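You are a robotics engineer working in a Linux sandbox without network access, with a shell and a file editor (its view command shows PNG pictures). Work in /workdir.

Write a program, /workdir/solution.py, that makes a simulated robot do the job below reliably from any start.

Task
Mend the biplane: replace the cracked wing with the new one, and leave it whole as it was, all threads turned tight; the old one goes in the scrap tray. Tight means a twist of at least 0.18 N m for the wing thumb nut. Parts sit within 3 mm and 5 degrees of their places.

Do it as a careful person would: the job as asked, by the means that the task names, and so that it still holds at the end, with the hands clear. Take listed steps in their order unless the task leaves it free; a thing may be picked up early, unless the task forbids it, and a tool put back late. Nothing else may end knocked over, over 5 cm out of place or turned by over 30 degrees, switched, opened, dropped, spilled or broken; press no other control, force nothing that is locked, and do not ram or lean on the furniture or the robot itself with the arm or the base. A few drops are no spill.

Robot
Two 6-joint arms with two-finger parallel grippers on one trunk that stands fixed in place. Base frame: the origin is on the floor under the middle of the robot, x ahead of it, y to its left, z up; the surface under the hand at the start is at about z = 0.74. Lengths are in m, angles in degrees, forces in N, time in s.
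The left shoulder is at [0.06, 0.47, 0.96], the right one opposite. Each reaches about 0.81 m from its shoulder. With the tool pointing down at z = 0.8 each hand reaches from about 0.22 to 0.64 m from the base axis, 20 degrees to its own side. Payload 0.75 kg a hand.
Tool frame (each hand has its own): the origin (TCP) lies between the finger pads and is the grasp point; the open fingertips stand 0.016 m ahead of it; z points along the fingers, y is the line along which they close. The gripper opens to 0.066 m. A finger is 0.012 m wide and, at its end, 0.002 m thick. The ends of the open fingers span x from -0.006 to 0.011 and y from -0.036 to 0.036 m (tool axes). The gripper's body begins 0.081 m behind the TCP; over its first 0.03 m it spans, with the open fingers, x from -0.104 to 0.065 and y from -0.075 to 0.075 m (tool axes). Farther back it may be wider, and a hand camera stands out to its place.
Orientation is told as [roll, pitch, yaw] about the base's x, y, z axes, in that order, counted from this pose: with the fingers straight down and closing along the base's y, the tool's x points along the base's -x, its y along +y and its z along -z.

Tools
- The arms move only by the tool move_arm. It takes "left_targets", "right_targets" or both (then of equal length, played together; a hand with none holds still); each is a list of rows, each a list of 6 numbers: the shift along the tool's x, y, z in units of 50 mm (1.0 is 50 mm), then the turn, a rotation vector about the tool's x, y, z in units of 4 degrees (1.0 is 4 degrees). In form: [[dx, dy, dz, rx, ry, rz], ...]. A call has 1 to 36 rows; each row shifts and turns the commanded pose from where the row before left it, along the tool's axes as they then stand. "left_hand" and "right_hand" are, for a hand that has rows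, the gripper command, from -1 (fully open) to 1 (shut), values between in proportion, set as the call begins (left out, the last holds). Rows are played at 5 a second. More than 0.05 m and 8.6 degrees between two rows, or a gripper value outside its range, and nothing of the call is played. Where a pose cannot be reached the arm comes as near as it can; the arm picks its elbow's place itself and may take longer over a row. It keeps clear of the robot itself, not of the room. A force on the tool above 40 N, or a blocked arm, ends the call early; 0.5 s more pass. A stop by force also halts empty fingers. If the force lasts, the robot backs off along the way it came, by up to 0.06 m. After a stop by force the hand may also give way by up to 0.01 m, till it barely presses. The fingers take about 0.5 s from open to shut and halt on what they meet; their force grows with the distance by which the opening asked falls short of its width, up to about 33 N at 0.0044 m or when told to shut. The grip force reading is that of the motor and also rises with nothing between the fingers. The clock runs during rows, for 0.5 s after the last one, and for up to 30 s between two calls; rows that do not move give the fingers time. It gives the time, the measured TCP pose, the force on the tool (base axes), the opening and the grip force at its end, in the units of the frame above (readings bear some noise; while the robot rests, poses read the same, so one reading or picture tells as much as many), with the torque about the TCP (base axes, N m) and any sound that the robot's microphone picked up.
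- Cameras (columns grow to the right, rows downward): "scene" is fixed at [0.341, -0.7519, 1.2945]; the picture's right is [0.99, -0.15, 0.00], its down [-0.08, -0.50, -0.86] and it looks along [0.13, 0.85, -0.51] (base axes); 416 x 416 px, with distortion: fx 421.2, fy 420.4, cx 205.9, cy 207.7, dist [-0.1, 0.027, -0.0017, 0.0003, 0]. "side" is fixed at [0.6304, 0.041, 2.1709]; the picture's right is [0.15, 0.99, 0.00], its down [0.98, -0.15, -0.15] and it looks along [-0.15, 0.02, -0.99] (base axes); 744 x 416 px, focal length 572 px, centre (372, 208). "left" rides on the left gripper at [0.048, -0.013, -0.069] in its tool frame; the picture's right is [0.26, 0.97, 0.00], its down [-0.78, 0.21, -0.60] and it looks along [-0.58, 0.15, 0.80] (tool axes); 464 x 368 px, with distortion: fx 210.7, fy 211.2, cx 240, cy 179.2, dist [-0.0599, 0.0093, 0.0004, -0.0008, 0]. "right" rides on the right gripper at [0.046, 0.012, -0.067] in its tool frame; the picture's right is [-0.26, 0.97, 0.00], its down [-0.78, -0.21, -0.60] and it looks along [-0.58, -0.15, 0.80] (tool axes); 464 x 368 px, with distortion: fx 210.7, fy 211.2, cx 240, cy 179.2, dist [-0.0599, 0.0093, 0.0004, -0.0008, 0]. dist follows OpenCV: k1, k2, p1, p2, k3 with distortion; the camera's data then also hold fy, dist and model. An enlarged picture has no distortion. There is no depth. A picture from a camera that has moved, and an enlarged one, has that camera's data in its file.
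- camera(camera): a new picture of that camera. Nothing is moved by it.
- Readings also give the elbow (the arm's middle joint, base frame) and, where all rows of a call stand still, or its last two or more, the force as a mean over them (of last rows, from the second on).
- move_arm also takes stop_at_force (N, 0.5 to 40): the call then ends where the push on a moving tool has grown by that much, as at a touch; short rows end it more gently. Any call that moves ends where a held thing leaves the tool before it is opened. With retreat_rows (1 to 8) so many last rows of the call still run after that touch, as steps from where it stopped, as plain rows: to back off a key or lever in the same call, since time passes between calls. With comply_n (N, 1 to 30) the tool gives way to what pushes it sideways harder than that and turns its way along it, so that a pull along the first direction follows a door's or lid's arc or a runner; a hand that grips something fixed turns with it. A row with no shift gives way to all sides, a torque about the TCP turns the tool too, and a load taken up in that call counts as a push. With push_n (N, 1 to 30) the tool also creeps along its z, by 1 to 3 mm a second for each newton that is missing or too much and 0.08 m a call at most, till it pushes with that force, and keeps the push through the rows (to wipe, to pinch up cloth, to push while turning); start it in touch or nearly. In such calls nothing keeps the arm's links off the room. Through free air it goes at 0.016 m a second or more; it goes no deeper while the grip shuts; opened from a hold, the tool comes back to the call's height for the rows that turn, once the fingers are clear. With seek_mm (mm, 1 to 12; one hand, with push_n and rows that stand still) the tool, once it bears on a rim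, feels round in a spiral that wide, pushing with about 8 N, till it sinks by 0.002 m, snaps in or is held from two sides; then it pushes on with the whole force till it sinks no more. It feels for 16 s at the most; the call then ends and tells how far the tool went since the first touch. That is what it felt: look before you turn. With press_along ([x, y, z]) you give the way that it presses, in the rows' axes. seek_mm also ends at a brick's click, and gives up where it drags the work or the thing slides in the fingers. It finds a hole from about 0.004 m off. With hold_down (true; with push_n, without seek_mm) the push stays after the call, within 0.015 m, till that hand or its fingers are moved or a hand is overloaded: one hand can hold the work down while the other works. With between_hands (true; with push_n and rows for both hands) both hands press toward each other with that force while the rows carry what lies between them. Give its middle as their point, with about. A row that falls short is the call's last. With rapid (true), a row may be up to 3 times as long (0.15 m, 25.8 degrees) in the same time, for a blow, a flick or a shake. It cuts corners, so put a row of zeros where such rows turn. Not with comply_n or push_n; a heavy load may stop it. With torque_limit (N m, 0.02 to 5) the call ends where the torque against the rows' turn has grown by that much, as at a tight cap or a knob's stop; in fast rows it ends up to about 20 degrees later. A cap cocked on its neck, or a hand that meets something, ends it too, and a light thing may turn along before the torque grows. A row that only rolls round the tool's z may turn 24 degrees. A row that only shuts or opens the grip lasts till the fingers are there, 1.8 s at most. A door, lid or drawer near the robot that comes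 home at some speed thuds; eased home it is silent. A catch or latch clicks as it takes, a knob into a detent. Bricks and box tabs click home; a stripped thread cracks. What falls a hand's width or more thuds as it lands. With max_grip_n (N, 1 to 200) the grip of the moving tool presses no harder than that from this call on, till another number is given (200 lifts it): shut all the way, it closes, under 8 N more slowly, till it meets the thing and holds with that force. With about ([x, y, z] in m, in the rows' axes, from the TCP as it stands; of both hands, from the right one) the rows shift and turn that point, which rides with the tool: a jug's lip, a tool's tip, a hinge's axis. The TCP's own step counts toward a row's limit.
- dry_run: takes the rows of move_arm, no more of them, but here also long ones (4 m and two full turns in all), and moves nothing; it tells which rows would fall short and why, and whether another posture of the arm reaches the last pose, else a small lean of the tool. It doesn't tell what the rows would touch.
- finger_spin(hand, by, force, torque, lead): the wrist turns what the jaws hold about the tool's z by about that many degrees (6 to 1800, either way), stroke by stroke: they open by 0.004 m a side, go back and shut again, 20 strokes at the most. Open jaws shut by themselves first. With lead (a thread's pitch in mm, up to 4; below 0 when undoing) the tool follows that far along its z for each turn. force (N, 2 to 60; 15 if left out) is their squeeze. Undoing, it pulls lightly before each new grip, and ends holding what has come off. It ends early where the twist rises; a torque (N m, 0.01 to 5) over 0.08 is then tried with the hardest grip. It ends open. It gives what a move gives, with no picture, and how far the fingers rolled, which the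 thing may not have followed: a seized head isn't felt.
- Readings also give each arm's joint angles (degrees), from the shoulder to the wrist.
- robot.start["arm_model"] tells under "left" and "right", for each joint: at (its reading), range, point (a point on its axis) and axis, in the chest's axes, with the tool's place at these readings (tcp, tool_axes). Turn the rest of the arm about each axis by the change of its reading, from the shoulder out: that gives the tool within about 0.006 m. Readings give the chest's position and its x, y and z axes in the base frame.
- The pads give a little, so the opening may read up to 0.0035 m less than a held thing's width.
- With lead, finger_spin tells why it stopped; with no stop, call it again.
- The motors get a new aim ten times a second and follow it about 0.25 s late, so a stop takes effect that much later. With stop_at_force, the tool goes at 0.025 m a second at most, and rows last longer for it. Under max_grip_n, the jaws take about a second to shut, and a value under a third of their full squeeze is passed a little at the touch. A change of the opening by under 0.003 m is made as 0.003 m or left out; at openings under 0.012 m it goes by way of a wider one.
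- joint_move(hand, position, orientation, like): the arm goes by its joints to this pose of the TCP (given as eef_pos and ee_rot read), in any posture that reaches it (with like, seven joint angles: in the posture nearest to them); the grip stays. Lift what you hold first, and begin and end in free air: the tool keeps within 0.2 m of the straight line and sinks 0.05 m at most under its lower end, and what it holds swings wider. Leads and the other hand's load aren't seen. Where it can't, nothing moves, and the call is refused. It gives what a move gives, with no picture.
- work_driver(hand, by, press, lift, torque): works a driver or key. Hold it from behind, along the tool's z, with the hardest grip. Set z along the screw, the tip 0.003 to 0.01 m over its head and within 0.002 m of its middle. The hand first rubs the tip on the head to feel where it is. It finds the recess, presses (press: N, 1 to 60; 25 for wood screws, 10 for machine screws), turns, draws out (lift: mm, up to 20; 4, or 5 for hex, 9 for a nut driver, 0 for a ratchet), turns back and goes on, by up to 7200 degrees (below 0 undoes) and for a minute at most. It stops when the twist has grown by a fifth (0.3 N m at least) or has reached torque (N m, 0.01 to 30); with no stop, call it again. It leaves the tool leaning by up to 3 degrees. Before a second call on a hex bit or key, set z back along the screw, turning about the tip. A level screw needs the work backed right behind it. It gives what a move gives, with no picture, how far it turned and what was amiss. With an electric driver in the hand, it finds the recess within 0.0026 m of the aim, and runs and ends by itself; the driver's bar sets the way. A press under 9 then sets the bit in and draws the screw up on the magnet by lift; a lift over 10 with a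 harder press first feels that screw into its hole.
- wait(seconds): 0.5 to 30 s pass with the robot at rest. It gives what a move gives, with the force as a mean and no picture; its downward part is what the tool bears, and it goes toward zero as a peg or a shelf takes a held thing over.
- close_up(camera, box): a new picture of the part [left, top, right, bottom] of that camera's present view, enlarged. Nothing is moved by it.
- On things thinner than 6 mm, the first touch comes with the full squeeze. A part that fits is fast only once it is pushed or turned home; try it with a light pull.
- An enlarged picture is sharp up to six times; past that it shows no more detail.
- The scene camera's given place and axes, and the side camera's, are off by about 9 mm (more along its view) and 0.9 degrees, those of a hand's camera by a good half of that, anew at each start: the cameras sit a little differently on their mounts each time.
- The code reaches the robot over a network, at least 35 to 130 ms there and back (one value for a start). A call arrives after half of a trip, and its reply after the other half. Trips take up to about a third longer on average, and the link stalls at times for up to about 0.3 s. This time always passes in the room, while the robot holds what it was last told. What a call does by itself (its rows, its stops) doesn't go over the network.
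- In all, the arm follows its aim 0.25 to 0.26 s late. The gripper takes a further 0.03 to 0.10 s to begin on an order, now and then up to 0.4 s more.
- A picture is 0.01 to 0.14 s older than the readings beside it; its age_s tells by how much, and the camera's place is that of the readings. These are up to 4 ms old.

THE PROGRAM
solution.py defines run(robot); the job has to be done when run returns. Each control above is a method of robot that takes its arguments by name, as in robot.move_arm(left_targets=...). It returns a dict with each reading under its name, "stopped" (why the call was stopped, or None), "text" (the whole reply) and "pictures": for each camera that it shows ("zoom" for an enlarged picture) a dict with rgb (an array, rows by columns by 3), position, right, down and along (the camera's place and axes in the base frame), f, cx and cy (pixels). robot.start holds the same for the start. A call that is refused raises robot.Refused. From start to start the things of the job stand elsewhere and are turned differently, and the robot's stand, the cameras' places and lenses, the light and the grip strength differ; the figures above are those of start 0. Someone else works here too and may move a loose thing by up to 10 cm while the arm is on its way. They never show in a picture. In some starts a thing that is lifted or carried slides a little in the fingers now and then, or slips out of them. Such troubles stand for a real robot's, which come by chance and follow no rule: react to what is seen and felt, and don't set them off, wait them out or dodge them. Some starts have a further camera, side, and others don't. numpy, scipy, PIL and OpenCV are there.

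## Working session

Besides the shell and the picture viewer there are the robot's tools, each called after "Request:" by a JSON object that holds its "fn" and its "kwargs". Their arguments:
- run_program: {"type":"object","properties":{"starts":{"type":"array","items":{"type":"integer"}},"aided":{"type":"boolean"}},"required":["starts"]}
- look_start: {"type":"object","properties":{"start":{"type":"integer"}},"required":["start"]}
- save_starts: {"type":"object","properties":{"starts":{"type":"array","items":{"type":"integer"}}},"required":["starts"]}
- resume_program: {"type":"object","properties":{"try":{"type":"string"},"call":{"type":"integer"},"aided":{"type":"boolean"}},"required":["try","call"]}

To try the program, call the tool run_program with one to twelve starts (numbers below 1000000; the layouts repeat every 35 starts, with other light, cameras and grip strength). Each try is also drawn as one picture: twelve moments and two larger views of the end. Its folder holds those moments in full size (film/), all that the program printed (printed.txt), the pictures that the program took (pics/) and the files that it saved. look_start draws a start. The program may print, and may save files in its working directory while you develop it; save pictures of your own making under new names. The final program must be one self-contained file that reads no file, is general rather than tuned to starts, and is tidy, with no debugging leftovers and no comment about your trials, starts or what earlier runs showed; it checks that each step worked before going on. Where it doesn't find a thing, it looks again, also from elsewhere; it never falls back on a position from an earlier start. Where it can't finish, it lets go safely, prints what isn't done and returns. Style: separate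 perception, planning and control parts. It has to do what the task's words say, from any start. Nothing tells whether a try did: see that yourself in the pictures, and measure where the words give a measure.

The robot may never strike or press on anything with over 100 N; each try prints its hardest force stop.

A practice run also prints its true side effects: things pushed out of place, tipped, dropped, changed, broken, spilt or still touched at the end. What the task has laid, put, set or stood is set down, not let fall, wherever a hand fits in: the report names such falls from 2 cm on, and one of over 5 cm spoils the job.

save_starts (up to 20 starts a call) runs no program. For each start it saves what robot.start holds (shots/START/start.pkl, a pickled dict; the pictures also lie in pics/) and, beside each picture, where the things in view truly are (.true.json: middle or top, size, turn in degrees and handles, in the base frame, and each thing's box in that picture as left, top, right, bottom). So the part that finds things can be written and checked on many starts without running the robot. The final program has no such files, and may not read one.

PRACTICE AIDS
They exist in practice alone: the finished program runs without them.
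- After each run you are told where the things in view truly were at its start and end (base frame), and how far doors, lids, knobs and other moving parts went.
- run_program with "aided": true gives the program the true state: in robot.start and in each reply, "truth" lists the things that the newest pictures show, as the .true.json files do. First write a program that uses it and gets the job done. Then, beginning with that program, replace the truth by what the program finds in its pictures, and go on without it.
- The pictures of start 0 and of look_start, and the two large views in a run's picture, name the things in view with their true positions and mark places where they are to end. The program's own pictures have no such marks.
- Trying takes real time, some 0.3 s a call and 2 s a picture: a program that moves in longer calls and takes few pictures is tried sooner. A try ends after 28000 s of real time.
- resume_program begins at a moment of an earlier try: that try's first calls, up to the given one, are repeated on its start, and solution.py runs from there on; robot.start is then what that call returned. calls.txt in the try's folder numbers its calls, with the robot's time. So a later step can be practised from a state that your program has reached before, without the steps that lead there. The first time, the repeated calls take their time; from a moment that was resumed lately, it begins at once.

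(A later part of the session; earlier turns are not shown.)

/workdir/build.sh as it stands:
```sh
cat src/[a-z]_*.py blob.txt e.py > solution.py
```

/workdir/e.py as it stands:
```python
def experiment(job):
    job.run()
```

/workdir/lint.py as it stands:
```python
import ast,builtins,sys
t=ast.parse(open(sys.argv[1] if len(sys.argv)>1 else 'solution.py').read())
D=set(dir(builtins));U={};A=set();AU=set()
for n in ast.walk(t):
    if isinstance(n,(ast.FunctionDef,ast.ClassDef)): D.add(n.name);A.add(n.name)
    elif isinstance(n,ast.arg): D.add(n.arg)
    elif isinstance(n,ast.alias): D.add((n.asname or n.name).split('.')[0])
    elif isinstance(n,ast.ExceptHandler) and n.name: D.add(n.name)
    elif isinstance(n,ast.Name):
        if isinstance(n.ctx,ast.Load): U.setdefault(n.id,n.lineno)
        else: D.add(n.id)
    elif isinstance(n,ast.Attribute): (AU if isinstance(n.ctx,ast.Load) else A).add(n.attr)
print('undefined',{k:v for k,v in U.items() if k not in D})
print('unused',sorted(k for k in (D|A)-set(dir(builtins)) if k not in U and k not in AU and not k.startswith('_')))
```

```bash
cd /workdir && cat src/l_nut.py src/m_scrap.py src/n_job.py src/z_dev.py
```

```text
# =============================================================================
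# Control: the thumb nut
# =============================================================================

PITCH = MM
ROLL_END = 162.0
LIGHT_PRESS, FIRM_PRESS = 6.0, 10.5
BINDING, TIGHT, JUST_TIGHT = 0.14, 0.28, 0.23  # N m as read, which takes in some friction of the wrist


class NutWork:
    """Turns the thumb nut stroke by stroke, leaning on it so that the light plane does not turn along."""

    def __init__(self, handler):
        self.handler, self.scout, self.room = handler, handler.scout, handler.room
        self.kit, self.eyes, self.world, self.nut = handler.kit, handler.eyes, handler.world, handler.kit.nut
        self.on_thread = True

    def hold(self, hand, roll):
        """The grasp on the nut that has the wrist at this roll."""
        hold = grasp(self.nut)
        return hold @ turn("z", roll - hand.wrist_roll(self.world.place(self.nut) @ hold))

    def stroke(self, hand, degrees, rate=23.5, **options):
        """Turn the held nut; tells whether it turned all the way."""
        start = hand.wrist_roll()
        complete = hand.roll(degrees, rate, **options)
        self.nut.level = np.clip(self.nut.level - PITCH * (hand.wrist_roll() - start) / 360, self.nut.seat, self.nut.gate)
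        trace("stroke", round(hand.wrist_roll() - start), round(self.nut.level, 4), round(hand.twist(), 3), hand.reading("ft_force"), round(hand.pose()[2, 3], 4))  #DEV
        return complete

    def release(self, hand, width=OPEN):
        hand.press(hand.joints(), 0.0)
        hand.let_go(width)

    def grip(self, hand, roll):
        """Take a new grip on the mounted nut, with the wrist at this roll."""
        if hand.load:
            self.release(hand, 0.045)
            hand.roll(roll - hand.wrist_roll())
            self.world.loosen(self.kit.plane, 0.001, 2.0)
            self.scout.check(hand, self.kit.plane)
            goal = self.world.place(self.nut) @ self.hold(hand, roll)
            hand.servo(lambda: goal, MM, twist=1.2, tries=8)
        else:
            self.handler.approach(hand, self.nut, self.hold(hand, roll))
        hand.grip(self.nut, self.world.place(self.nut))

    def undo(self, hand):
        """Unscrew the nut; ends with it in the hand, clear of the stud."""
        nut = self.nut
        for _ in range(16):
            self.grip(hand, ROLL_END)
            posture, last_stroke = hand.joints(), nut.level > nut.gate - 0.5 * PITCH
            if nut.level < nut.seat + 0.1 * PITCH:
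                hand.press(posture, FIRM_PRESS)
                self.stroke(hand, -20.0, rate=3.0)
                if hand.twist() < -BINDING:
                    nut.level = nut.seat
                    continue
            if nut.level < nut.gate or self.on_thread:
                hand.press(posture, LIGHT_PRESS)
                self.stroke(hand, -ROLL_END - hand.wrist_roll(), torque_limit=0.15)
            if last_stroke and self.comes_off(hand):
                return
        raise Setback("the thumb nut does not come off")

    def comes_off(self, hand):
        """Lift the nut; if the plane comes along, set it down again."""
        nut = self.nut
        hand.press(hand.joints(), 0.0)
        start = hand.pose()
        hand.load_pose = inverse(start) @ self.world.place(nut)
        nut.carrier, self.on_thread = None, False
        self.world.forget(nut)
        hand.move(shift(z=0.016) @ start, step=0.004, free=False)
        self.world.loosen(self.kit.plane, 0.002, 3.0)
        if abs(self.eyes.rise_of(Snapshot(hand), self.kit.upper_wing)) < 5 * MM:
            return True
        nut.carrier, self.on_thread = self.kit.plane, True
        self.world.known.append(nut)
        hand.move(start, step=0.004, free=False)
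        return False

    def slide_plane(self, hand, target):
        """Take the plane by its tight nut and slide it till the stud stands at this point."""
        start = self.world.place(self.nut)
        ends = start, shift(*(target - start[:3, 3])[:2]) @ start
        outward = bearing(hand.outward(start[:3, 3])) - yaw_of(start)
        holds = [grasp(self.nut, outward, lean) for lean in range(0, -36, -5)]
        holds = [hold for hold in holds if all(hand.reaches(shift(z=0.03) @ end @ hold, margin=2.0) for end in ends)]
        if not holds:
            raise Setback("the plane is out of reach")
        self.handler.approach(hand, self.nut, holds[0])
        hand.grip(self.nut, self.world.place(self.nut))
        way = shift(*(target - self.world.place(self.nut)[:3, 3])[:2])
        goal = way @ hand.pose()
        hand.move(shift(z=2 * MM) @ goal, step=0.005, free=False)
        hand.move(goal, free=False)
        hand.let_go()
        self.world.put(self.kit.plane, way @ self.world.place(self.kit.plane), 0.005, 5.0)
        hand.move(hand.within_reach(shift(z=0.03) @ hand.pose()))
        self.scout.check(hand, self.kit.plane)

    def start_thread(self, hand):
        which = self.handler.thread_on(hand)
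        self.handler.enter_mounted(self.nut, self.handler.seats(self.nut)[which])
        self.nut.level = self.nut.gate

    def run_down(self, hand):
        """Turn the held nut as far as the wrist rolls; tells whether it met its seat."""
        near_seat = self.nut.level < self.nut.seat + 1.3 * PITCH
        hand.press(hand.joints(), FIRM_PRESS)
        return not self.stroke(hand, ROLL_END - hand.wrist_roll(), 5.0 if near_seat else 23.5, torque_limit=0.12)

    def draw_up(self, hand, force):
        """Turn on by small steps; gives the most twist that the nut took over three steps in a row."""
        hand.press(hand.joints(), force)
        twists, most = [], 0.0
        while most < TIGHT and len(twists) < 16 and sum(twist > BINDING for twist in twists) < 7:
            hand.roll(2.5)
            twists.append(hand.twist())
            most = max(most, sum(twists[-3:]) / 3)
        trace("draw up", force, np.array(twists), hand.reading("ft_force"), hand.reading("finger_force"), round(hand.pose()[2, 3], 4))  #DEV
        return most

    def tighten(self, hand):
        force, tries = FIRM_PRESS, []
        for stroke in range(16):
            if stroke or not hand.load:
                self.grip(hand, -ROLL_END)
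            if not tries and not self.run_down(hand):
                continue
            if hand.wrist_roll() > ROLL_END - 30:
                self.grip(hand, 0.0)
            before = yaw_of(self.world.place(self.kit.plane))
            most = self.draw_up(hand, force)
            if most > BINDING:
                tries.append(most)
            if most >= TIGHT or (len(tries) > 1 and most >= JUST_TIGHT):
                self.release(hand)
                self.nut.level = self.nut.seat
                hand.move(hand.within_reach(shift(z=0.04) @ hand.pose()))
                return
            self.world.loosen(self.kit.plane, 0.001, 8.0)
            self.scout.check(hand, self.kit.plane)
            force += 3.0 if abs(wrap(yaw_of(self.world.place(self.kit.plane)) - before)) > 4.0 else -1.5
            if len(tries) == 4:
                break
        raise Setback("the thumb nut does not come tight")


# =============================================================================
# Control: passing the cracked wing to the other hand
# =============================================================================

MEETING_POINT = (0.36, 0.0, TABLE + 0.29)


def hand_over(giver, taker, eyes):
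    """The giver holds the wing upright between the arms, and the taker grips it from its other face."""
    wing = giver.load
    hold = grasp(wing, 0.0 if giver.load_pose[0, 0] < 0 else 180.0, depth=2 * wing.height)
    giver.travel(down(*MEETING_POINT, 90 * giver.sign, 90) @ inverse(hold) @ inverse(giver.load_pose), LOOKOUT - 0.05)
    eyes.sight_load(Snapshot(giver))
    face = giver.pose() @ giver.load_pose @ shift(z=-wing.height) @ turn("x", 180)
    hold = hold @ shift(x=2 * wing.aside)
    taker.move(face @ hold @ shift(z=-0.11))
    try:
        face = sight_face(taker, eyes, wing, face, grid(0.04, 0.04, (-0.02, 0.02)))
        taker.move(face @ hold @ shift(z=-0.04))
        face = sight_face(taker, eyes, wing, face, np.zeros((1, 3)))
        taker.move(face @ hold, step=0.01, free=False)
        giver.play([STILL])
        taker.grip(wing, face)
    except Setback:
        taker.move(taker.pose() @ shift(z=-0.07))
        raise
    giver.let_go()
    giver.move(giver.pose() @ shift(z=-0.07))


def sight_face(hand, eyes, wing, face, shifts):
    """The pose of the wing in the other hand, searched for round these shifts of a guess."""
    shot = Snapshot(hand)
    shot.view.screen_off(shot.own_solids())
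    for offset in sorted(shifts, key=norm):
        fit = eyes.fit_near(shot, wing.shape, inverse(shot.camera()) @ face @ shift(*offset), 0.024)
        if fit.good:
            trace("handover", fit.matched, round(fit.share, 2), to_vector(inverse(face) @ shot.camera() @ fit.placed) * S6)  #DEV
            return shot.camera() @ fit.placed
    raise Setback(f"the {hand.side} hand does not see the {wing.name}")


# =============================================================================
# The job
# =============================================================================

ATTEMPTS = 6


class Job:
    def __init__(self, robot):
        self.link, self.kit = Link(robot), Kit()
        self.world = Map(self.kit.things)
        self.hands = [Hand(self.link, self.world, side) for side in SIDES]
        self.eyes = Eyes(self.kit, self.world)
        self.scout = Scout(self.hands, self.eyes)
        self.room = Room(self.world)
        self.handler = Handler(self.kit, self.scout, self.room)
        self.nut_work = NutWork(self.handler)
        self.worker = self.helper = self.plane_home = None
        self.missing = {}

    def steps(self):
        kit = self.kit
        return [("find the things", self.survey),
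                ("bring the plane within reach", self.draw_plane_near),
                ("take off the thumb nut", self.take_off_nut),
                ("take off the upper wing", lambda: self.take_off(kit.upper_wing)),
                ("take off the cabin", lambda: self.take_off(kit.cabin)),
                ("put the cracked wing in the scrap tray", self.scrap_old_wing),
                ("put on the new wing", lambda: self.put_on(kit.new_wing)),
                ("put on the cabin", lambda: self.put_on(kit.cabin)),
                ("put on the upper wing", lambda: self.put_on(kit.upper_wing)),
                ("put on and tighten the thumb nut", self.put_on_nut),
                ("put the plane back in its place", self.return_plane)]

    def survey(self):
        kit, world = self.kit, self.world
        shots = [shot for hand in self.hands[::-1] for shot in self.scout.tour(hand)]
        for part in kit.mounted():
            world.put(part, np.eye(4), 0.3 * MM, 2.0)
            world.forget(part)
        for thing in (kit.new_wing, kit.plane):
            if not self.scout.search(thing, shots):
                raise Setback(f"the {thing.name} is nowhere to be seen")
        world.known += kit.mounted()
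        self.plane_home = world.place(kit.plane)
        if not any(self.eyes.locate(shot, kit.tray) for shot in shots) and not self.scout.search(kit.tray, shots):
            raise Setback("the scrap tray is nowhere to be seen")
        self.helper = self.scout.nearer_hand(world.place(kit.tray))
        self.worker, = (hand for hand in self.hands if hand is not self.helper)
        for shot in shots:
            for thing in (kit.new_wing, kit.plane, kit.tray):
                self.eyes.sight_any(shot, thing)
        self.room.heights = self.eyes.table_heights([shot for shot in shots if shot.hand is self.worker])

    def draw_plane_near(self):
        stud = self.world.place(self.kit.plane)[:3, 3]
        excess = self.worker.radius(stud) - EASY_REACH
        if excess > 0.008:
            self.nut_work.slide_plane(self.worker, stud - excess * self.worker.outward(stud))

    def return_plane(self):
        if norm(self.world.place(self.kit.plane)[:2, 3] - self.plane_home[:2, 3]) > 0.04:
            self.nut_work.slide_plane(self.worker, self.plane_home[:3, 3])

    def take_off_nut(self):
        kit = self.kit
        for part in (kit.upper_wing, kit.cabin):
            self.room.reserve(self.worker, part, self.world.place(kit.plane)[:3, 3])
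        if kit.nut.carrier:
            self.nut_work.undo(self.worker)
        self.take_off(kit.nut)

    def take_off(self, part):
        if self.worker.load is not part and not self.is_clear_of_plane(part):
            self.handler.pick(self.worker, part)
            self.handler.taken_from[part] = None
        if self.worker.load is part:
            self.handler.park(self.worker)

    def is_clear_of_plane(self, part):
        places = [self.world.place(thing)[:2, 3] for thing in (part, self.kit.plane)]
        return part.slant is None and norm(places[0] - places[1]) > 0.17

    def scrap_old_wing(self):
        wing, tray, hand = self.kit.old_wing, self.kit.tray, self.helper
        if not hand.load and not self.worker.load:
            at_hand = not wing.carrier and self.scout.nearer_hand(self.world.place(wing)) is hand
            self.handler.pick(hand if at_hand else self.worker, wing)
        if self.worker.load:
            hand_over(self.worker, hand, self.eyes)
        self.handler.taken_from[wing] = None
        self.scout.clear_for(hand)
        for look in (90.0, None):
            places = [at_height(self.world.place(tray), TRAY_FLOOR + wing.height) @ turn("z", yaw) for yaw in (0, 180)]
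            tools = [place @ inverse(hand.load_pose) for place in places]
            best = self.room.best_tool(hand, tools, but=[tray])
            if look:
                across = -look * np.sign(hand.wrist_roll(tools[best]))
                hand.travel(at_height(tools[best], TRANSIT) @ turn("z", across), TRANSIT)
                self.scout.check(hand, tray)
        self.handler.put(hand, places[best], TRAY_FLOOR)

    def put_on(self, part):
        if self.worker.load is not part:
            self.handler.pick(self.worker, part, self.handler.seats(part))
        self.handler.mount(self.worker)

    def put_on_nut(self):
        nut = self.kit.nut
        if not nut.carrier:
            if self.worker.load is not nut:
                self.handler.pick(self.worker, nut)
            self.nut_work.start_thread(self.worker)
        self.nut_work.tighten(self.worker)

    def recover(self, setback):
        """Get ready to try a step again: empty the hands if need be, and find what is missing."""
        if isinstance(setback, Lost) and not (isinstance(setback, Dropped) and setback.thing.carrier):
            self.missing[setback.thing] = setback.last_place
        if type(setback) is not Lost:
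            for hand in self.hands:
                self.handler.unload(hand)
        for thing, last_place in list(self.missing.items()):
            hand = self.helper if thing is self.kit.tray else self.worker
            self.scout.find(thing, last_place, hand)
            report_found(self, thing)  #DEV
            del self.missing[thing]

    def attempt(self, step):
        setback = None
        for _ in range(ATTEMPTS):
            try:
                if setback:
                    self.recover(setback)
                return step()
            except Setback as trouble:
                print(f"Setback: {trouble}.")
                trace("SETBACK", trouble, getattr(trouble, "last_place", np.eye(4))[:3, 3] * 1000)  #DEV
                setback = trouble
        raise setback

    def run(self):
        steps = self.steps()
        for number, (name, step) in enumerate(steps):
            if skip(self, number, name): continue  #DEV
            self.attempt(step)
        for hand in self.hands:
            self.scout.rest(hand)


import pickle, sys, time, io, zlib, base64
np.set_printoptions(precision=2, suppress=True, linewidth=200)
S6=np.array([1000,1000,1000,57.3,57.3,57.3])
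LOG = []; BASE=[0]; TRUTH = {}; FIRST=[0]; LAST=[99]; AIDED=[False]; BLOB=None
OUT = open('out.txt', 'w')
def trace(*a): print(len(LOG)+BASE[0], *a, file=OUT, flush=True)
_call = Link.call
def _logged(self, name, **k):
    r = _call(self, name, **k)
    keep = dict(r) if name=='camera' else {a:b for a,b in r.items() if a!='pictures'}
    LOG.append((len(LOG) + 1+BASE[0], name, k, keep, {a: b for a, b in self.readings.items() if a != 'pictures'}))
    for t in r.get('truth') or []:
        if 'centre' in t: TRUTH[t['name']] = t
    x=extra(r) if name=='move_arm' else ''
    if any(w in x.lower() for w in('sound','heard','thud','click','crack')): trace('TEXT',x)
    return r
Link.call = _logged
NAMES={'biplane':'biplane fuselage','cabin':'red cabin block','thumb nut':'wing thumb nut'}
def truth(name):
    t = TRUTH[NAMES.get(name,name)]; return flat(t['centre'][0], t['centre'][1], t['foot_top_z'][1], t['yaw'])
def extra(r):
    return ' | '.join(l for l in r['text'].split('\n') if not l.startswith(('left_', 'right_', 'chest', 'time', 'left joints', 'right joints')))
def tt(*names): trace('   truth',[(n,TRUTH[n]['centre'],TRUTH[n]['yaw'],TRUTH[n]['tilt']) for n in names or TRUTH if n in TRUTH])
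def probe(hand,part,tag):
    if not AIDED[0]: return
    hand.link.picture(hand.side)
    t=TRUTH.get(NAMES.get(part.name,part.name));f=TRUTH.get('biplane fuselage')
    if t and f:
        F=flat(*f['centre'],f['yaw']);d=apply(inverse(F),t['centre'])*1000-(0,-33.6,0)
        trace('PROBE',tag,part.name,'off',d[:2].round(1),'z',t['foot_top_z'],'yaw',wrap(t['yaw']-f['yaw'],180),'tilt',t['tilt'],'plane',f['centre'],f['yaw'],f['tilt'])
class Dump(pickle.Pickler):
    def persistent_id(self,o):
        if isinstance(o,type) and globals().get(o.__name__) is o and o.__module__==Job.__module__: return o.__name__
        if o is self.robot: return 'robot'
        if isinstance(o,dict) and 'rgb' in o: return 'none'
class Load(pickle.Unpickler):
    def persistent_load(self,n): return self.robot if n=='robot' else None if n=='none' else globals()[n]
def skip(job,number,name):
    if number<FIRST[0] or number>LAST[0]: return True
    trace('=====',number,name,'t',job.link.readings['time'])
    f=open(f'ck_{number}.pkl','wb');pickle.dump((len(LOG)+BASE[0],number),f);d=Dump(f);d.robot=job.link.robot;d.dump((job,TRUTH));f.close()
    return False
def report_found(job,thing):
    p=job.world.place(thing);t=TRUTH.get(NAMES.get(thing.name,thing.name),{})
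    trace('FOUND',thing.name,p[:3,3]*1000,round(yaw_of(p)),round(tilt_of(p)),'truth',[t.get(k) for k in('centre','yaw','tilt','foot_top_z')])
def run(robot):
    AIDED[0]='truth' in robot.start
    for t in robot.start.get('truth', []):
        if 'centre' in t: TRUTH[t['name']] = t
    try:
        if BLOB:
            f=io.BytesIO(zlib.decompress(base64.b64decode(BLOB)));BASE[0],FIRST[0]=pickle.load(f);l=Load(f);l.robot=robot;job,T=l.load();job.link.readings=robot.start
            for k,v in T.items(): TRUTH.setdefault(k,v)
        else: job=Job(robot)
        experiment(job)
    except Exception:
        import traceback; trace(traceback.format_exc()); print('EXC',traceback.format_exc().split('\n')[-2])
    finally: pickle.dump((robot.start, LOG), open('log.pkl', 'wb'))
```

```bash
cd /workdir && cat src/c_vision.py src/d_map.py
```

```text
# =============================================================================
# Perception: pictures, and fitting a shape's edges to them
# =============================================================================

PIXEL_NOISE = 0.7
NUDGES = [from_vector(1e-6 * row) for row in np.eye(6)]


class View:
    """One picture with its lens model, and the solids that hide parts of the scene in it."""

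    def __init__(self, picture):
        self.rgb = np.asarray(picture["rgb"], np.float32)
        self.height, self.width = self.rgb.shape[:2]
        self.focal = np.array([picture["f"], picture.get("fy", picture["f"])], float)
        self.centre = np.array([picture["cx"], picture["cy"]], float) - 0.5
        self.distortion = np.array(picture.get("dist", np.zeros(5)), float)
        axes = np.array([picture["right"], picture["down"], picture["along"]], float).T
        self.given = pose(orthonormal(axes), picture["position"])
        self.screens = []
        self._blurred = {}

    def project(self, points):
        """Pixels of points given in the camera's frame."""
        depth = np.maximum(points[..., 2], 1e-3)
        x, y = points[..., 0] / depth, points[..., 1] / depth
        k1, k2, p1, p2, k3 = self.distortion
        r2 = np.minimum(x * x + y * y, 2.5)
        gain = 1 + r2 * (k1 + r2 * (k2 + r2 * k3))
        u = x * gain + 2 * p1 * x * y + p2 * (r2 + 2 * x * x)
        v = y * gain + p1 * (r2 + 2 * y * y) + 2 * p2 * x * y
        return np.stack([u, v], -1) * self.focal + self.centre

    def blurred(self, sigma):
        if sigma not in self._blurred:
            self._blurred[sigma] = cv2.GaussianBlur(self.rgb, (0, 0), sigma)
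        return self._blurred[sigma]

    def colours(self, pixels, sigma):
        image, where = self.blurred(sigma), [pixels[..., 1], pixels[..., 0]]
        return np.stack([map_coordinates(image[..., c], where, order=1, mode="nearest") for c in range(3)], -1)

    def indices(self, pixels):
        return (np.clip(np.rint(pixels[..., 1]), 0, self.height - 1).astype(int),
                np.clip(np.rint(pixels[..., 0]), 0, self.width - 1).astype(int))

    def screen_off(self, solids):
        """Take these convex solids, given in the camera's frame, to hide what lies behind them."""
        self.screens = [ConvexHull(corners).equations - (0, 0, 0, 1.2 * MM) for corners in solids]

    def shows(self, points):
        pixels = self.project(points)
        shown = (pixels > 2).all(-1) & (pixels < (self.width - 3, self.height - 3)).all(-1)
        shown &= (points[..., 2] > 0.01) & (np.linalg.norm(points[..., :2], axis=-1) < 1.6 * points[..., 2])
        short_of_point = 1 - 3 * MM / np.linalg.norm(points, axis=-1)
        for faces in self.screens:
            slope = points @ faces[:, :3].T + 1e-12
            crossing = -faces[:, 3] / slope
            enters = np.where(slope < 0, crossing, 0.0).max(-1)
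            leaves = np.where(slope > 0, crossing, 1.0).min(-1)
            shown &= enters >= np.minimum(leaves, short_of_point)
        return shown


def find_edges(view, edges, placed, reach, sigma):
    """Look along each sample's normal for its edge: the pixels, the normals, and which were found."""
    points, rotation = apply(placed, edges[:, :3]), placed[:3, :3]
    pixels = view.project(points)
    tangents = view.project(points + 1e-4 * edges[:, 3:6] @ rotation.T) - pixels
    normals = np.c_[-tangents[:, 1], tangents[:, 0]]
    normals /= np.linalg.norm(normals, axis=1)[:, None] + 1e-12
    sides = view.project(points + 1e-4 * edges[:, 6:9] @ rotation.T) - pixels
    normals *= np.where((sides * normals).sum(1) < 0, -1.0, 1.0)[:, None]
    steps = np.arange(-reach - 1, reach + 1.01, 0.5)
    profile = (view.colours(pixels[:, None] + steps[:, None] * normals[:, None], sigma) * edges[:, None, 9:12]).sum(-1)
    slope, steps = profile[:, 2:] - profile[:, :-2], steps[1:-1]
    peaks = (slope[:, 1:-1] >= slope[:, :-2]) & (slope[:, 1:-1] >= slope[:, 2:])
    best = 1 + np.argmax(peaks * slope[:, 1:-1] * (1 - 0.3 * (steps[1:-1] / reach) ** 2), 1)
    before, peak, after = (slope[np.arange(len(best)), best + k] for k in (-1, 0, 1))
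    offset = steps[best] + 0.25 * np.clip((before - after) / np.minimum(before - 2 * peak + after, -1e-6), -2, 2)
    found = (peak > 3.0 / max(sigma, 1.0)) & (peak >= before) & (peak >= after)
    return pixels + offset[:, None] * normals, normals, found


def shown_edges(view, shape, placed):
    edges = shape.edges(inverse(placed)[:3, 3])
    return edges[view.shows(apply(placed, edges[:, :3]))]


class Fit:
    """A shape's pose in a camera's frame, and how well the picture bears it out along x and along y."""

    def __init__(self, placed, information, edges, matched):
        self.placed, self.information, self.matched = placed, information, int(matched.sum())
        groups = [abs(edges[:, 3 + axis]) < 0.7 for axis in (0, 1)]
        self.share = min(matched[group].sum() / (group.sum() + 3) for group in groups)
        self.good = self.share > 0.55 and self.matched >= 25


def fit_edges(view, shape, guess, spread, prior=None, reaches=(8, 4, 2.5, 2, 2)):
    """Move a shape, within about `spread` of `prior` in its own axes, till its edges lie on those in the view."""
    prior = guess if prior is None else prior
    stiffness = 1 / np.asarray(spread, float) ** 2
    placed = guess
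    for reach in reaches:
        edges = shown_edges(view, shape, placed)
        pixels, normals, found = find_edges(view, edges, placed, reach, 1.5 if reach > 6 else 1.0 if reach > 3 else 0.7)

        def residuals(at):
            return ((view.project(apply(at, edges[:, :3])) - pixels) * normals).sum(1)

        for iteration in range(4):
            error = residuals(placed)
            jacobian = np.stack([(residuals(placed @ nudge) - error) / 1e-6 for nudge in NUDGES], 1)
            scale = max(reach * 0.5 ** (iteration + 1), 0.5)
            weight = found / (1 + (error / scale) ** 2) ** 2 / PIXEL_NOISE ** 2
            information = jacobian.T @ (jacobian * weight[:, None])
            pull = jacobian.T @ (weight * error) + stiffness * to_vector(inverse(prior) @ placed)
            placed = placed @ from_vector(-np.linalg.solve(information + np.diag(stiffness), pull))
    return Fit(placed, information, edges, found & (abs(residuals(placed)) < 1.0))


def search_edges(view, shape, guess, shifts, yaws=(0.0,), gap=2 * MM):
    """The best of a grid of shifts and yaws of a shape, by the contrast across its edges."""
    edges = shown_edges(view, shape, guess)
    edges = edges[::max(1, len(edges) // 100)]
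    size = gap * view.focal[0] / max(norm(guess[:3, 3]), 0.05)
    image = view.blurred(round(max(0.7, 0.4 * size), 1))
    best_score, best = -np.inf, guess
    for yaw in yaws:
        turned = turn("z", yaw)
        points = apply(turned, edges[:, :3])[None] + shifts[:, None]
        across = gap * apply(turned, edges[:, 6:9])
        strong, weak = (image[view.indices(view.project(apply(guess, points + s * across)))] for s in (1, -1))
        scores = np.clip(((strong - weak) * edges[:, 9:12]).sum(-1), -30, 40).sum(1)
        k = int(np.argmax(scores))
        if scores[k] > best_score:
            best_score, best = scores[k], guess @ shift(*shifts[k]) @ turned
    return best


def grid(radius, step, heights=(0.0,)):
    line = np.arange(-round(radius / step), round(radius / step) + 1) * step
    return np.array([(x, y, z) for x in line for y in line for z in heights])


def find_mount(view, opening, nominal):
    """Where a hand's camera truly sits in its tool's frame, from the outline of the fingers."""
    fingers = Fingers(opening)
    guess = search_edges(view, fingers, inverse(nominal), grid(14 * MM, MM, np.arange(-15, 16, 3) * MM), gap=MM)
    fit = fit_edges(view, fingers, guess, [0.02] * 3 + [0.005] * 3, reaches=(5, 3, 2, 2))
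    return inverse(fit.placed)


# =============================================================================
# Perception: where the things are, and how far the arms' readings are off
# =============================================================================

SIDES = ("left", "right")
ARM_DOUBT = np.r_[np.radians([0.7, 1.0, 1.2, 2.0, 2.0, 2.0]), [0.0008] * 3, np.radians([0.5, 0.5, 0.5])]
SIGHTING_NOISE = np.r_[[0.00025] * 3, np.radians([0.15, 0.15, 0.1])]
DRIFT_PER_METRE = 0.25


class Map:
    """A Kalman filter over the errors of both arms and the places (x, y, yaw) of the things.

    The place of a mounted part counts from the thing that carries it.
    """

    def __init__(self, things):
        self.slots = {side: np.arange(12) + 12 * k for k, side in enumerate(SIDES)}
        self.slots.update({thing: np.arange(3) + 24 + 3 * k for k, thing in enumerate(things)})
        self.state = np.zeros(24 + 3 * len(things))
        self.covariance = np.diag(np.r_[ARM_DOUBT, ARM_DOUBT, np.zeros(3 * len(things))] ** 2)
        self.known, self.last_seen_from = [], {}

    def arm_errors(self, side):
        return self.state[self.slots[side]]

    def put(self, thing, place, doubt=0.03, yaw_doubt=15.0):
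        """Enter a thing, forgetting what was known of it."""
        slot = self.slots[thing]
        self.state[slot] = place[0, 3], place[1, 3], np.radians(yaw_of(place))
        self.covariance[slot, :] = self.covariance[:, slot] = 0
        self.loosen(thing, doubt, yaw_doubt)
        if thing not in self.known:
            self.known.append(thing)

    def forget(self, thing):
        if thing in self.known:
            self.known.remove(thing)

    def loosen(self, thing, doubt, yaw_doubt):
        """The thing may have shifted and turned by about this much."""
        slot = self.slots[thing]
        self.covariance[slot, slot] += np.array([doubt, doubt, np.radians(yaw_doubt)]) ** 2

    def offset(self, thing, state=None):
        x, y, yaw = (self.state if state is None else state)[self.slots[thing]]
        return flat(x, y, 0.0, np.degrees(yaw))

    def place(self, thing, state=None):
        base = self.offset(thing.carrier, state) if thing.carrier else np.eye(4)
        level = base @ self.offset(thing, state) @ shift(z=thing.level)
        return level if thing.slant is None else level @ thing.slant

    def seen_in(self, shot, thing, state=None):
        """The thing's pose in the frame of the camera that took a snapshot."""
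        state = self.state if state is None else state
        return inverse(shot.camera(state[self.slots[shot.side]])) @ self.place(thing, state)

    def drift(self, shot):
        """An arm's errors change as it goes to another posture."""
        arm, here = self.slots[shot.side], shot.camera(np.zeros(12))
        way = difference(here, self.last_seen_from.get(shot.side, here))
        self.last_seen_from[shot.side] = here
        self.covariance[arm, arm] += (ARM_DOUBT * DRIFT_PER_METRE * (norm(way[:3]) + 0.1 * norm(way[3:]))) ** 2

    def update(self, shot, thing, fit, most_surprise):
        """Take in a sighting of a level thing, unless it is too far from what was expected."""
        self.drift(shot)
        noise = np.linalg.inv(fit.information + np.eye(6)) + np.diag(SIGHTING_NOISE ** 2)
        involved = np.concatenate([self.slots[key] for key in (shot.side, thing, thing.carrier) if key])

        def miss(state):
            return to_vector(inverse(fit.placed) @ self.seen_in(shot, thing, state))

        state = self.state
        for _ in range(3):
            error, jacobian = miss(state), np.zeros((6, len(state)))
            for k in involved:
                jacobian[:, k] = (miss(state + 1e-6 * np.eye(len(state))[k]) - error) / 1e-6
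            innovation = -error - jacobian @ (self.state - state)
            spread = jacobian @ self.covariance @ jacobian.T + noise
            gain = self.covariance @ jacobian.T @ np.linalg.inv(spread)
            state = self.state + gain @ innovation
        surprise = innovation @ np.linalg.solve(spread, innovation)
        trace("update", thing.name, fit.matched, round(fit.share, 2), innovation * S6, round(surprise, 1))  #DEV
        if surprise > most_surprise:
            return False
        self.state, self.covariance = state, self.covariance - gain @ spread @ gain.T
        return True
```

```bash
cd /workdir && cat src/e_chart.py src/f_eyes.py
```

```text
# =============================================================================
# Perception: the table from above, by colour
# =============================================================================

CELL = 4 * MM
CELLS = np.stack(np.meshgrid(np.arange(0.10, 0.92, CELL), np.arange(-0.80, 0.88, CELL), indexing="ij"), -1)
UNSEEN, OTHER, BARE, PALE = 0, 1, 2, 3
PAINTS = {"yellow": 4, "red": 5, "orange": 6}


def classify(view):
    """Sort the pixels by their colour, taking that of the table in the same picture as the measure."""
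    red, green, blue = np.moveaxis(view.blurred(0.7), -1, 0)
    hue, saturation = (green - blue) / np.maximum(red - blue, 1), (red - blue) / np.maximum(red, 1)
    brown = (red > 60) & (hue > 0.3) & (hue < 0.5) & (saturation > 0.25) & (saturation < 0.62)
    labels = np.full(red.shape, OTHER, np.uint8)
    if brown.sum() < 500:
        return labels
    hue, saturation, light = hue - np.median(hue[brown]), saturation - np.median(saturation[brown]), red / np.median(red[brown])
    labels[(abs(hue) < 0.055) & (abs(saturation) < 0.12) & (light > 0.55) & (light < 1.4)] = BARE
    labels[(saturation < -0.2) & (light > 0.85)] = PALE
    vivid = (saturation > 0.12) & (light > 0.6)
    labels[vivid & (hue > 0.15)] = PAINTS["yellow"]
    labels[vivid & (hue < -0.22)] = PAINTS["red"]
    labels[vivid & (hue >= -0.22) & (hue < -0.03) & (saturation > 0.18)] = PAINTS["orange"]
    return labels


def stencil(polygon, yaw, margin=0.0):
    """A polygon, turned and widened, as a kernel of cells about its origin."""
    half = int((np.linalg.norm(polygon, axis=1).max() + 0.03) / CELL)
    corners = polygon @ turn("z", yaw)[:2, :2].T / CELL + half
    fine = np.zeros((4 * (2 * half + 1),) * 2, np.uint8)
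    corners = np.rint(4 * corners[:, ::-1] + 1.5).astype(np.int32)
    cv2.fillPoly(fine, [corners], 1)
    if margin:
        cv2.polylines(fine, [corners], True, 1, int(8 * margin / CELL))
    return cv2.resize(fine.astype(np.float32), None, fx=0.25, fy=0.25, interpolation=cv2.INTER_AREA)


class Snapshot:
    """A picture from a hand's camera, with the posture in which it was taken."""

    def __init__(self, hand):
        self.hand, self.side, self.joints = hand, hand.side, hand.joints()
        self.fingers = [apply(inverse(hand.mount), solid) for solid in Fingers(hand.reading("width")).solids]
        self.load, self.load_pose = hand.load, hand.load_pose
        self.view = hand.link.picture(hand.side)
        self._labels = None

    def camera(self, errors=None):
        return self.hand.pose(errors, self.joints) @ self.hand.mount

    def own_solids(self):
        """The fingers and what they hold, in the camera's frame."""
        held = self.load.shape.solids if self.load else []
        return self.fingers + [apply(inverse(self.hand.mount) @ self.load_pose, solid) for solid in held]

    def chart(self, z):
        """The colour that shows at each cell of a level plane."""
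        if self._labels is None:
            self._labels = classify(self.view)
        camera = self.camera()
        points = apply(inverse(camera), np.dstack([CELLS, np.full(CELLS.shape[:2], z)]))
        near = np.linalg.norm(points, axis=-1) < 2.8 * (camera[2, 3] - z)
        labels = self._labels[self.view.indices(self.view.project(points[near]))]
        chart = np.full(near.shape, UNSEEN, np.uint8)
        chart[near] = np.where(self.view.shows(points[near]), labels, UNSEEN)
        return chart


def find_patches(chart, shape, count=2):
    """Where the shape's patch of paint stands out from its surroundings: score, x, y and yaw of the best places."""
    painted = chart == PAINTS[shape.paint]
    inside = np.where(painted, 1.0, np.where(chart == UNSEEN, 0.0, -0.6)).astype(np.float32)
    around = np.select([painted | (chart == PALE), chart == BARE, chart == OTHER], [-1.0, 1.0, 0.5]).astype(np.float32)
    yaws, scores = np.arange(0.0, shape.symmetry, 6.0), []
    for yaw in yaws:
        body = stencil(shape.patch, yaw)
        ring = stencil(shape.patch, yaw, 12 * MM) - stencil(shape.patch, yaw, 3 * MM)
        fill = cv2.filter2D(inside, -1, body / body.sum(), borderType=cv2.BORDER_CONSTANT)
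        frame = cv2.filter2D(around, -1, ring / ring.sum(), borderType=cv2.BORDER_CONSTANT)
        scores.append(np.where(fill > 0.25, fill + frame, 0.0))
    best, best_yaw = np.max(scores, 0), yaws[np.argmax(scores, 0)]
    found = []
    while len(found) < count and best.max() > 0.6:
        cell = np.unravel_index(np.argmax(best), best.shape)
        found.append((float(best[cell]), *CELLS[cell], best_yaw[cell]))
        best[np.linalg.norm(CELLS - CELLS[cell], axis=-1) < 0.05] = 0
    return found


def chart_heights(charts):
    """A rough height above the table for each cell: none where it shows bare, much where something pale stands."""
    charts = np.array(charts)
    bare = ((charts == BARE).sum(0) > 0.45 * (charts != UNSEEN).sum(0)).astype(np.uint8)
    for operation, size in ((cv2.MORPH_CLOSE, 3), (cv2.MORPH_OPEN, 7)):
        bare = cv2.morphologyEx(bare, operation, np.ones((size, size), np.uint8))
    pale = ((charts == PALE).any(0) & (bare == 0)).astype(np.uint8)
    for operation, size in ((cv2.MORPH_OPEN, 3), (cv2.MORPH_CLOSE, 21)):
        pale = cv2.morphologyEx(pale, operation, np.ones((size, size), np.uint8))
    return np.where(pale > 0, 0.3, np.where(bare > 0, 0.0, 0.03)).astype(np.float32)


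# =============================================================================
# Perception: finding the things in snapshots
# =============================================================================

FREE_SPREAD = [0.02] * 3 + [0.08] * 3
SLANTS = [np.eye(4)] + [turn(axis, degrees) for axis, sizes in (("y", (12, 25)), ("x", (20,))) for size in sizes for degrees in (size, -size)]
HELD_SPREAD = [0.004, 0.002, 0.004, 0.015, 0.03, 0.1]


class Eyes:
    """Keeps the map in step with what the hands' cameras show."""

    def __init__(self, kit, world):
        self.kit, self.world = kit, world

    def screen(self, shot, but=()):
        """Mark what the hand and the known things hide in a snapshot."""
        others = [apply(self.world.seen_in(shot, thing), solid)
                  for thing in self.world.known if thing not in but for solid in thing.shape.solids]
        shot.view.screen_off(shot.own_solids() + others)

    def fit_near(self, shot, shape, guess, radius):
        """The fit of a shape that lies within `radius` of a guess."""
        if radius > 5 * MM:
            step = max(radius / 8, 2 * MM)
            guess = search_edges(shot.view, shape, guess, grid(radius, step, (-2 * step, 0, 2 * step)), np.arange(-8, 9, 2), step)
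        guess = search_edges(shot.view, shape, guess, grid(3 * MM, MM), shape.fine_yaws(), 1.5 * MM)
        return fit_edges(shot.view, shape, guess, FREE_SPREAD, reaches=(6, 4, 2.5, 2, 2))

    def take_in(self, shot, thing, fit):
        if thing.slant is not None:
            self.enter(thing, shot.camera() @ fit.placed)
            return True
        if thing.shape.symmetry < 90:
            self.world.loosen(thing, 0.0, thing.shape.symmetry)
        if self.world.update(shot, thing, fit, most_surprise=25):
            return True
        self.world.loosen(thing.carrier or thing, 0.02, 10.0)
        self.world.loosen(thing, 0.0, 2.0)
        return self.world.update(shot, thing, fit, most_surprise=60)

    def sight(self, shot, thing):
        """Measure a thing that is about where the map has it; tells whether it was there, and lies as it did."""
        self.screen(shot, but=[thing])
        guess = self.world.seen_in(shot, thing)
        if len(shown_edges(shot.view, thing.shape, guess)) < 30:
            return False
        for radius in (0.0, 0.016):
            fit = self.fit_near(shot, thing.shape, guess, radius)
            if fit.good:
                return self.take_in(shot, thing, fit)
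        trace("no sight", thing.name, fit.matched, round(fit.share, 2))  #DEV
        return False

    def rise_of(self, shot, thing):
        """How far a thing is above its level, if enough of it shows."""
        self.screen(shot, but=[thing])
        fit = self.fit_near(shot, thing.shape, self.world.seen_in(shot, thing), 0.0)
        trace("rise of", thing.name, fit.matched, ((shot.camera() @ fit.placed)[2, 3] - thing.level) * 1000)  #DEV
        return (shot.camera() @ fit.placed)[2, 3] - thing.level if fit.matched >= 30 else np.inf

    def top_wing(self):
        wings = [wing for wing in self.kit.wings if wing.carrier and wing.slant is None]
        return wings[-1] if wings else None

    def sight_plane(self, shot):
        nut = self.kit.nut
        free_nut = nut if nut.carrier and nut is not shot.load else None
        return any([self.sight(shot, thing) for thing in (self.top_wing(), self.kit.plane, free_nut) if thing])

    def sight_any(self, shot, thing):
        """Measure a thing; a mounted part goes by the plane."""
        if thing is self.kit.plane or thing.carrier and thing.slant is None:
            return self.sight_plane(shot)
        return self.sight(shot, thing)

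    def sight_load(self, shot):
        """Measure how the held part sits in the fingers; tells whether that could be seen."""
        hand, view = shot.hand, shot.view
        shape, prior = hand.load.shape, inverse(hand.mount) @ hand.load_pose
        view.screen_off(shot.fingers)
        slides = np.array([(x, 0, z) for x in np.arange(-10, 10.5, 1.25) for z in np.arange(-6, 6.5, 1.5)]) * MM
        for shifts, pitches in ((np.zeros((1, 3)), [0]), (slides, [0, 4, -4, 8, -8, 14, -14])):
            for pitch in pitches:
                tipped = prior @ turn("y", pitch)
                guess = search_edges(view, shape, tipped, shifts, shape.fine_yaws(), 1.5 * MM)
                fit = fit_edges(view, shape, guess, HELD_SPREAD, tipped, reaches=(6, 4, 2.5, 2, 2))
                if fit.good:
                    trace("load", hand.load.name, fit.matched, round(fit.share, 2), to_vector(inverse(prior) @ fit.placed) * S6)  #DEV
                    hand.load_pose = shot.load_pose = hand.mount @ fit.placed
                    return True
        trace("no load sight", hand.load.name, fit.matched, round(fit.share, 2))  #DEV
        return False

    def group(self, thing):
        """The loose thing that this is or is mounted on, all that moves with it, and what marks it from afar."""
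        root = thing.carrier or thing
        if root is self.kit.plane:
            return root, [root] + self.kit.mounted(), self.top_wing() or root
        return root, [root], root

    def levels(self, part):
        """The heights that a part's top may have where it lies level and loose."""
        floors = {self.kit.new_wing: [REST_TOP], self.kit.old_wing: [TRAY_FLOOR]}.get(part, [])
        return [floor + part.height for floor in floors + [TABLE]]

    def guesses(self, shots, thing):
        """The places of a thing that its colour suggests, the likeliest first."""
        root, group, mark = self.group(thing)
        levels = self.levels(root) + [root.seat, root.gate] * (root not in self.world.known) if root in self.kit.parts else [mark.level]
        found = []
        for shot in shots:
            self.screen(shot, but=group)
            for level in levels:
                found += [(*patch, level) for patch in find_patches(shot.chart(level + mark.shape.patch_height), mark.shape)]
        return [flat(x, y, level, yaw) for _, x, y, yaw, level in sorted(found, reverse=True)]

    def fits(self, shot, thing):
        """The good fits of a thing's mark in a snapshot; a part that was dropped may lie askew."""
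        root, group, mark = self.group(thing)
        guesses = self.guesses([shot], thing)[:5]
        flips = (0, 180) if mark.shape.symmetry == 360 else (0,)
        self.screen(shot, but=group)
        for slant in SLANTS if root in self.kit.parts else SLANTS[:1]:
            for guess in guesses if slant is SLANTS[0] else guesses[:2]:
                starts = [inverse(shot.camera()) @ guess @ slant @ turn("z", flip) for flip in flips]
                fit = max((self.fit_near(shot, mark.shape, start, 0.016) for start in starts), key=lambda f: f.share)
                trace("guess", mark.name, guess[:3, 3] * 1000, fit.matched, round(fit.share, 2))  #DEV
                if fit.good and not self.is_another(shot.camera() @ fit.placed, mark):
                    yield fit

    def is_another(self, place, mark):
        """Whether something of the same colour is known to be at this very place."""
        others = [thing for thing in self.world.known if thing is not mark and thing.shape.paint == mark.shape.paint]
        return any(norm(self.world.place(thing)[:3, 3] - place[:3, 3]) < 6 * MM for thing in others if thing is not self.kit.plane)

    def enter(self, part, place):
        """Enter a part at a measured pose: on the stud or loose, level or askew."""
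        plane, level = self.world.place(self.kit.plane), flat(*place[:3, 3], yaw_of(place))
        on_stud = self.kit.plane in self.world.known and norm(place[:2, 3] - plane[:2, 3]) < 5 * MM
        levels = [part.seat, part.gate] if part is self.kit.nut else [part.seat]
        nearest = min(levels if on_stud else self.levels(part), key=lambda z: abs(z - place[2, 3]))
        sure = 12.0 if part.width > np.ptp(part.shape.patch[:, 0]) - MM else 5.0
        askew = tilt_of(place) > sure or abs(nearest - place[2, 3]) > 5 * MM
        part.level, part.slant = (place[2, 3], inverse(level) @ place) if askew else (nearest, None)
        part.carrier = self.kit.plane if on_stud else None
        self.world.put(part, inverse(plane) @ level if on_stud else level, 0.5 * MM if on_stud else 0.1, 30.0)
        trace("enter", part.name, place[:3, 3] * 1000, round(tilt_of(place), 1), "askew", askew, "on stud", on_stud)  #DEV

    def locate(self, shot, thing):
        """Find a thing anywhere in a snapshot and enter it in the map; tells whether it was found."""
        root, _, mark = self.group(thing)
        before, was_known = self.world.place(root), root in self.world.known
        for fit in self.fits(shot, thing):
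            place = shot.camera() @ fit.placed
            if mark is not root:
                place = self.facing(shot, fit.placed) @ inverse(self.world.offset(mark))
            else:
                place = place @ turn("z", nearest_turn(before, place, root.shape.symmetry))
            if root in self.kit.parts:
                self.enter(root, place)
            else:
                self.world.put(root, place, 0.1, 30.0)
            fit.placed = fit.placed @ turn("z", nearest_turn(self.world.seen_in(shot, mark), fit.placed, mark.shape.symmetry))
            if mark.slant is not None or self.world.update(shot, mark, fit, most_surprise=60):
                return True
            self.world.put(root, before)
            if not was_known:
                self.world.forget(root)
        return False

    def facing(self, shot, wing):
        """The pose of a mounted wing, turned so that its y points to the plane's tail."""
        plane, drop = self.kit.plane, shift(z=self.kit.plane.level - self.top_wing().level)
        shot.view.screen_off(shot.own_solids() + [apply(wing, solid) for solid in self.top_wing().shape.solids])
        options = [wing @ turn("z", flip) for flip in (0, 180)]
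        fits = [self.fit_near(shot, plane.shape, option @ drop, 0.0) for option in options]
        trace("facing", [(f.matched, round(f.share, 2)) for f in fits])  #DEV
        return shot.camera() @ options[int(np.argmax([fit.matched for fit in fits]))]

    def table_heights(self, shots):
        for shot in shots:
            self.screen(shot)
        return chart_heights([shot.chart(TABLE) for shot in shots])


def nearest_turn(wanted, actual, symmetry):
    """The multiple of `symmetry` by which to turn a pose about its z so that it comes nearest to another."""
    twist = yaw_of(inverse(actual) @ wanted)
    return twist - wrap(twist, symmetry)
```

```bash
cd /workdir && sh build.sh && python3 lint.py; cat blob.txt | wc -c; cat tr.py; cat blob.py
```

```text
undefined {}
unused ['FUSELAGE_TOP', 'persistent_id', 'persistent_load', 'sys', 'time', 'truth', 'tt']
0
import pickle,sys,glob
d=sys.argv[1];names=sys.argv[2].split(',');a=int(sys.argv[3]) if len(sys.argv)>3 else 0;b=int(sys.argv[4]) if len(sys.argv)>4 else 9999
st,L=pickle.load(open(glob.glob(f'runs/{d}*')[0]+'/log.pkl','rb'));last={}
for n,name,k,r,rd in L:
    for t in r.get('truth') or []:
        if 'centre' in t and any(x in t['name'] for x in names) and a<=n<=b:
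            v=(t['centre'],t['yaw'],t['tilt']);p=last.get(t['name'])
            if p is None or max(abs(x-y) for x,y in zip(v[0],p[0]))>.0025 or abs(v[1]-p[1])>1.5 or abs(v[2]-p[2])>1.5: print(n,t['name'][:8],*v,end=' | ');last[t['name']]=v
print()
import sys,pickle,base64,zlib,glob
f=glob.glob(f'runs/{sys.argv[1]}*/ck_{sys.argv[2]}.pkl')[0]
open('blob.txt','w').write('BLOB=%r\n'%base64.b64encode(zlib.compress(open(f,'rb').read())).decode());print(f,'call',pickle.load(open(f,'rb')))
```

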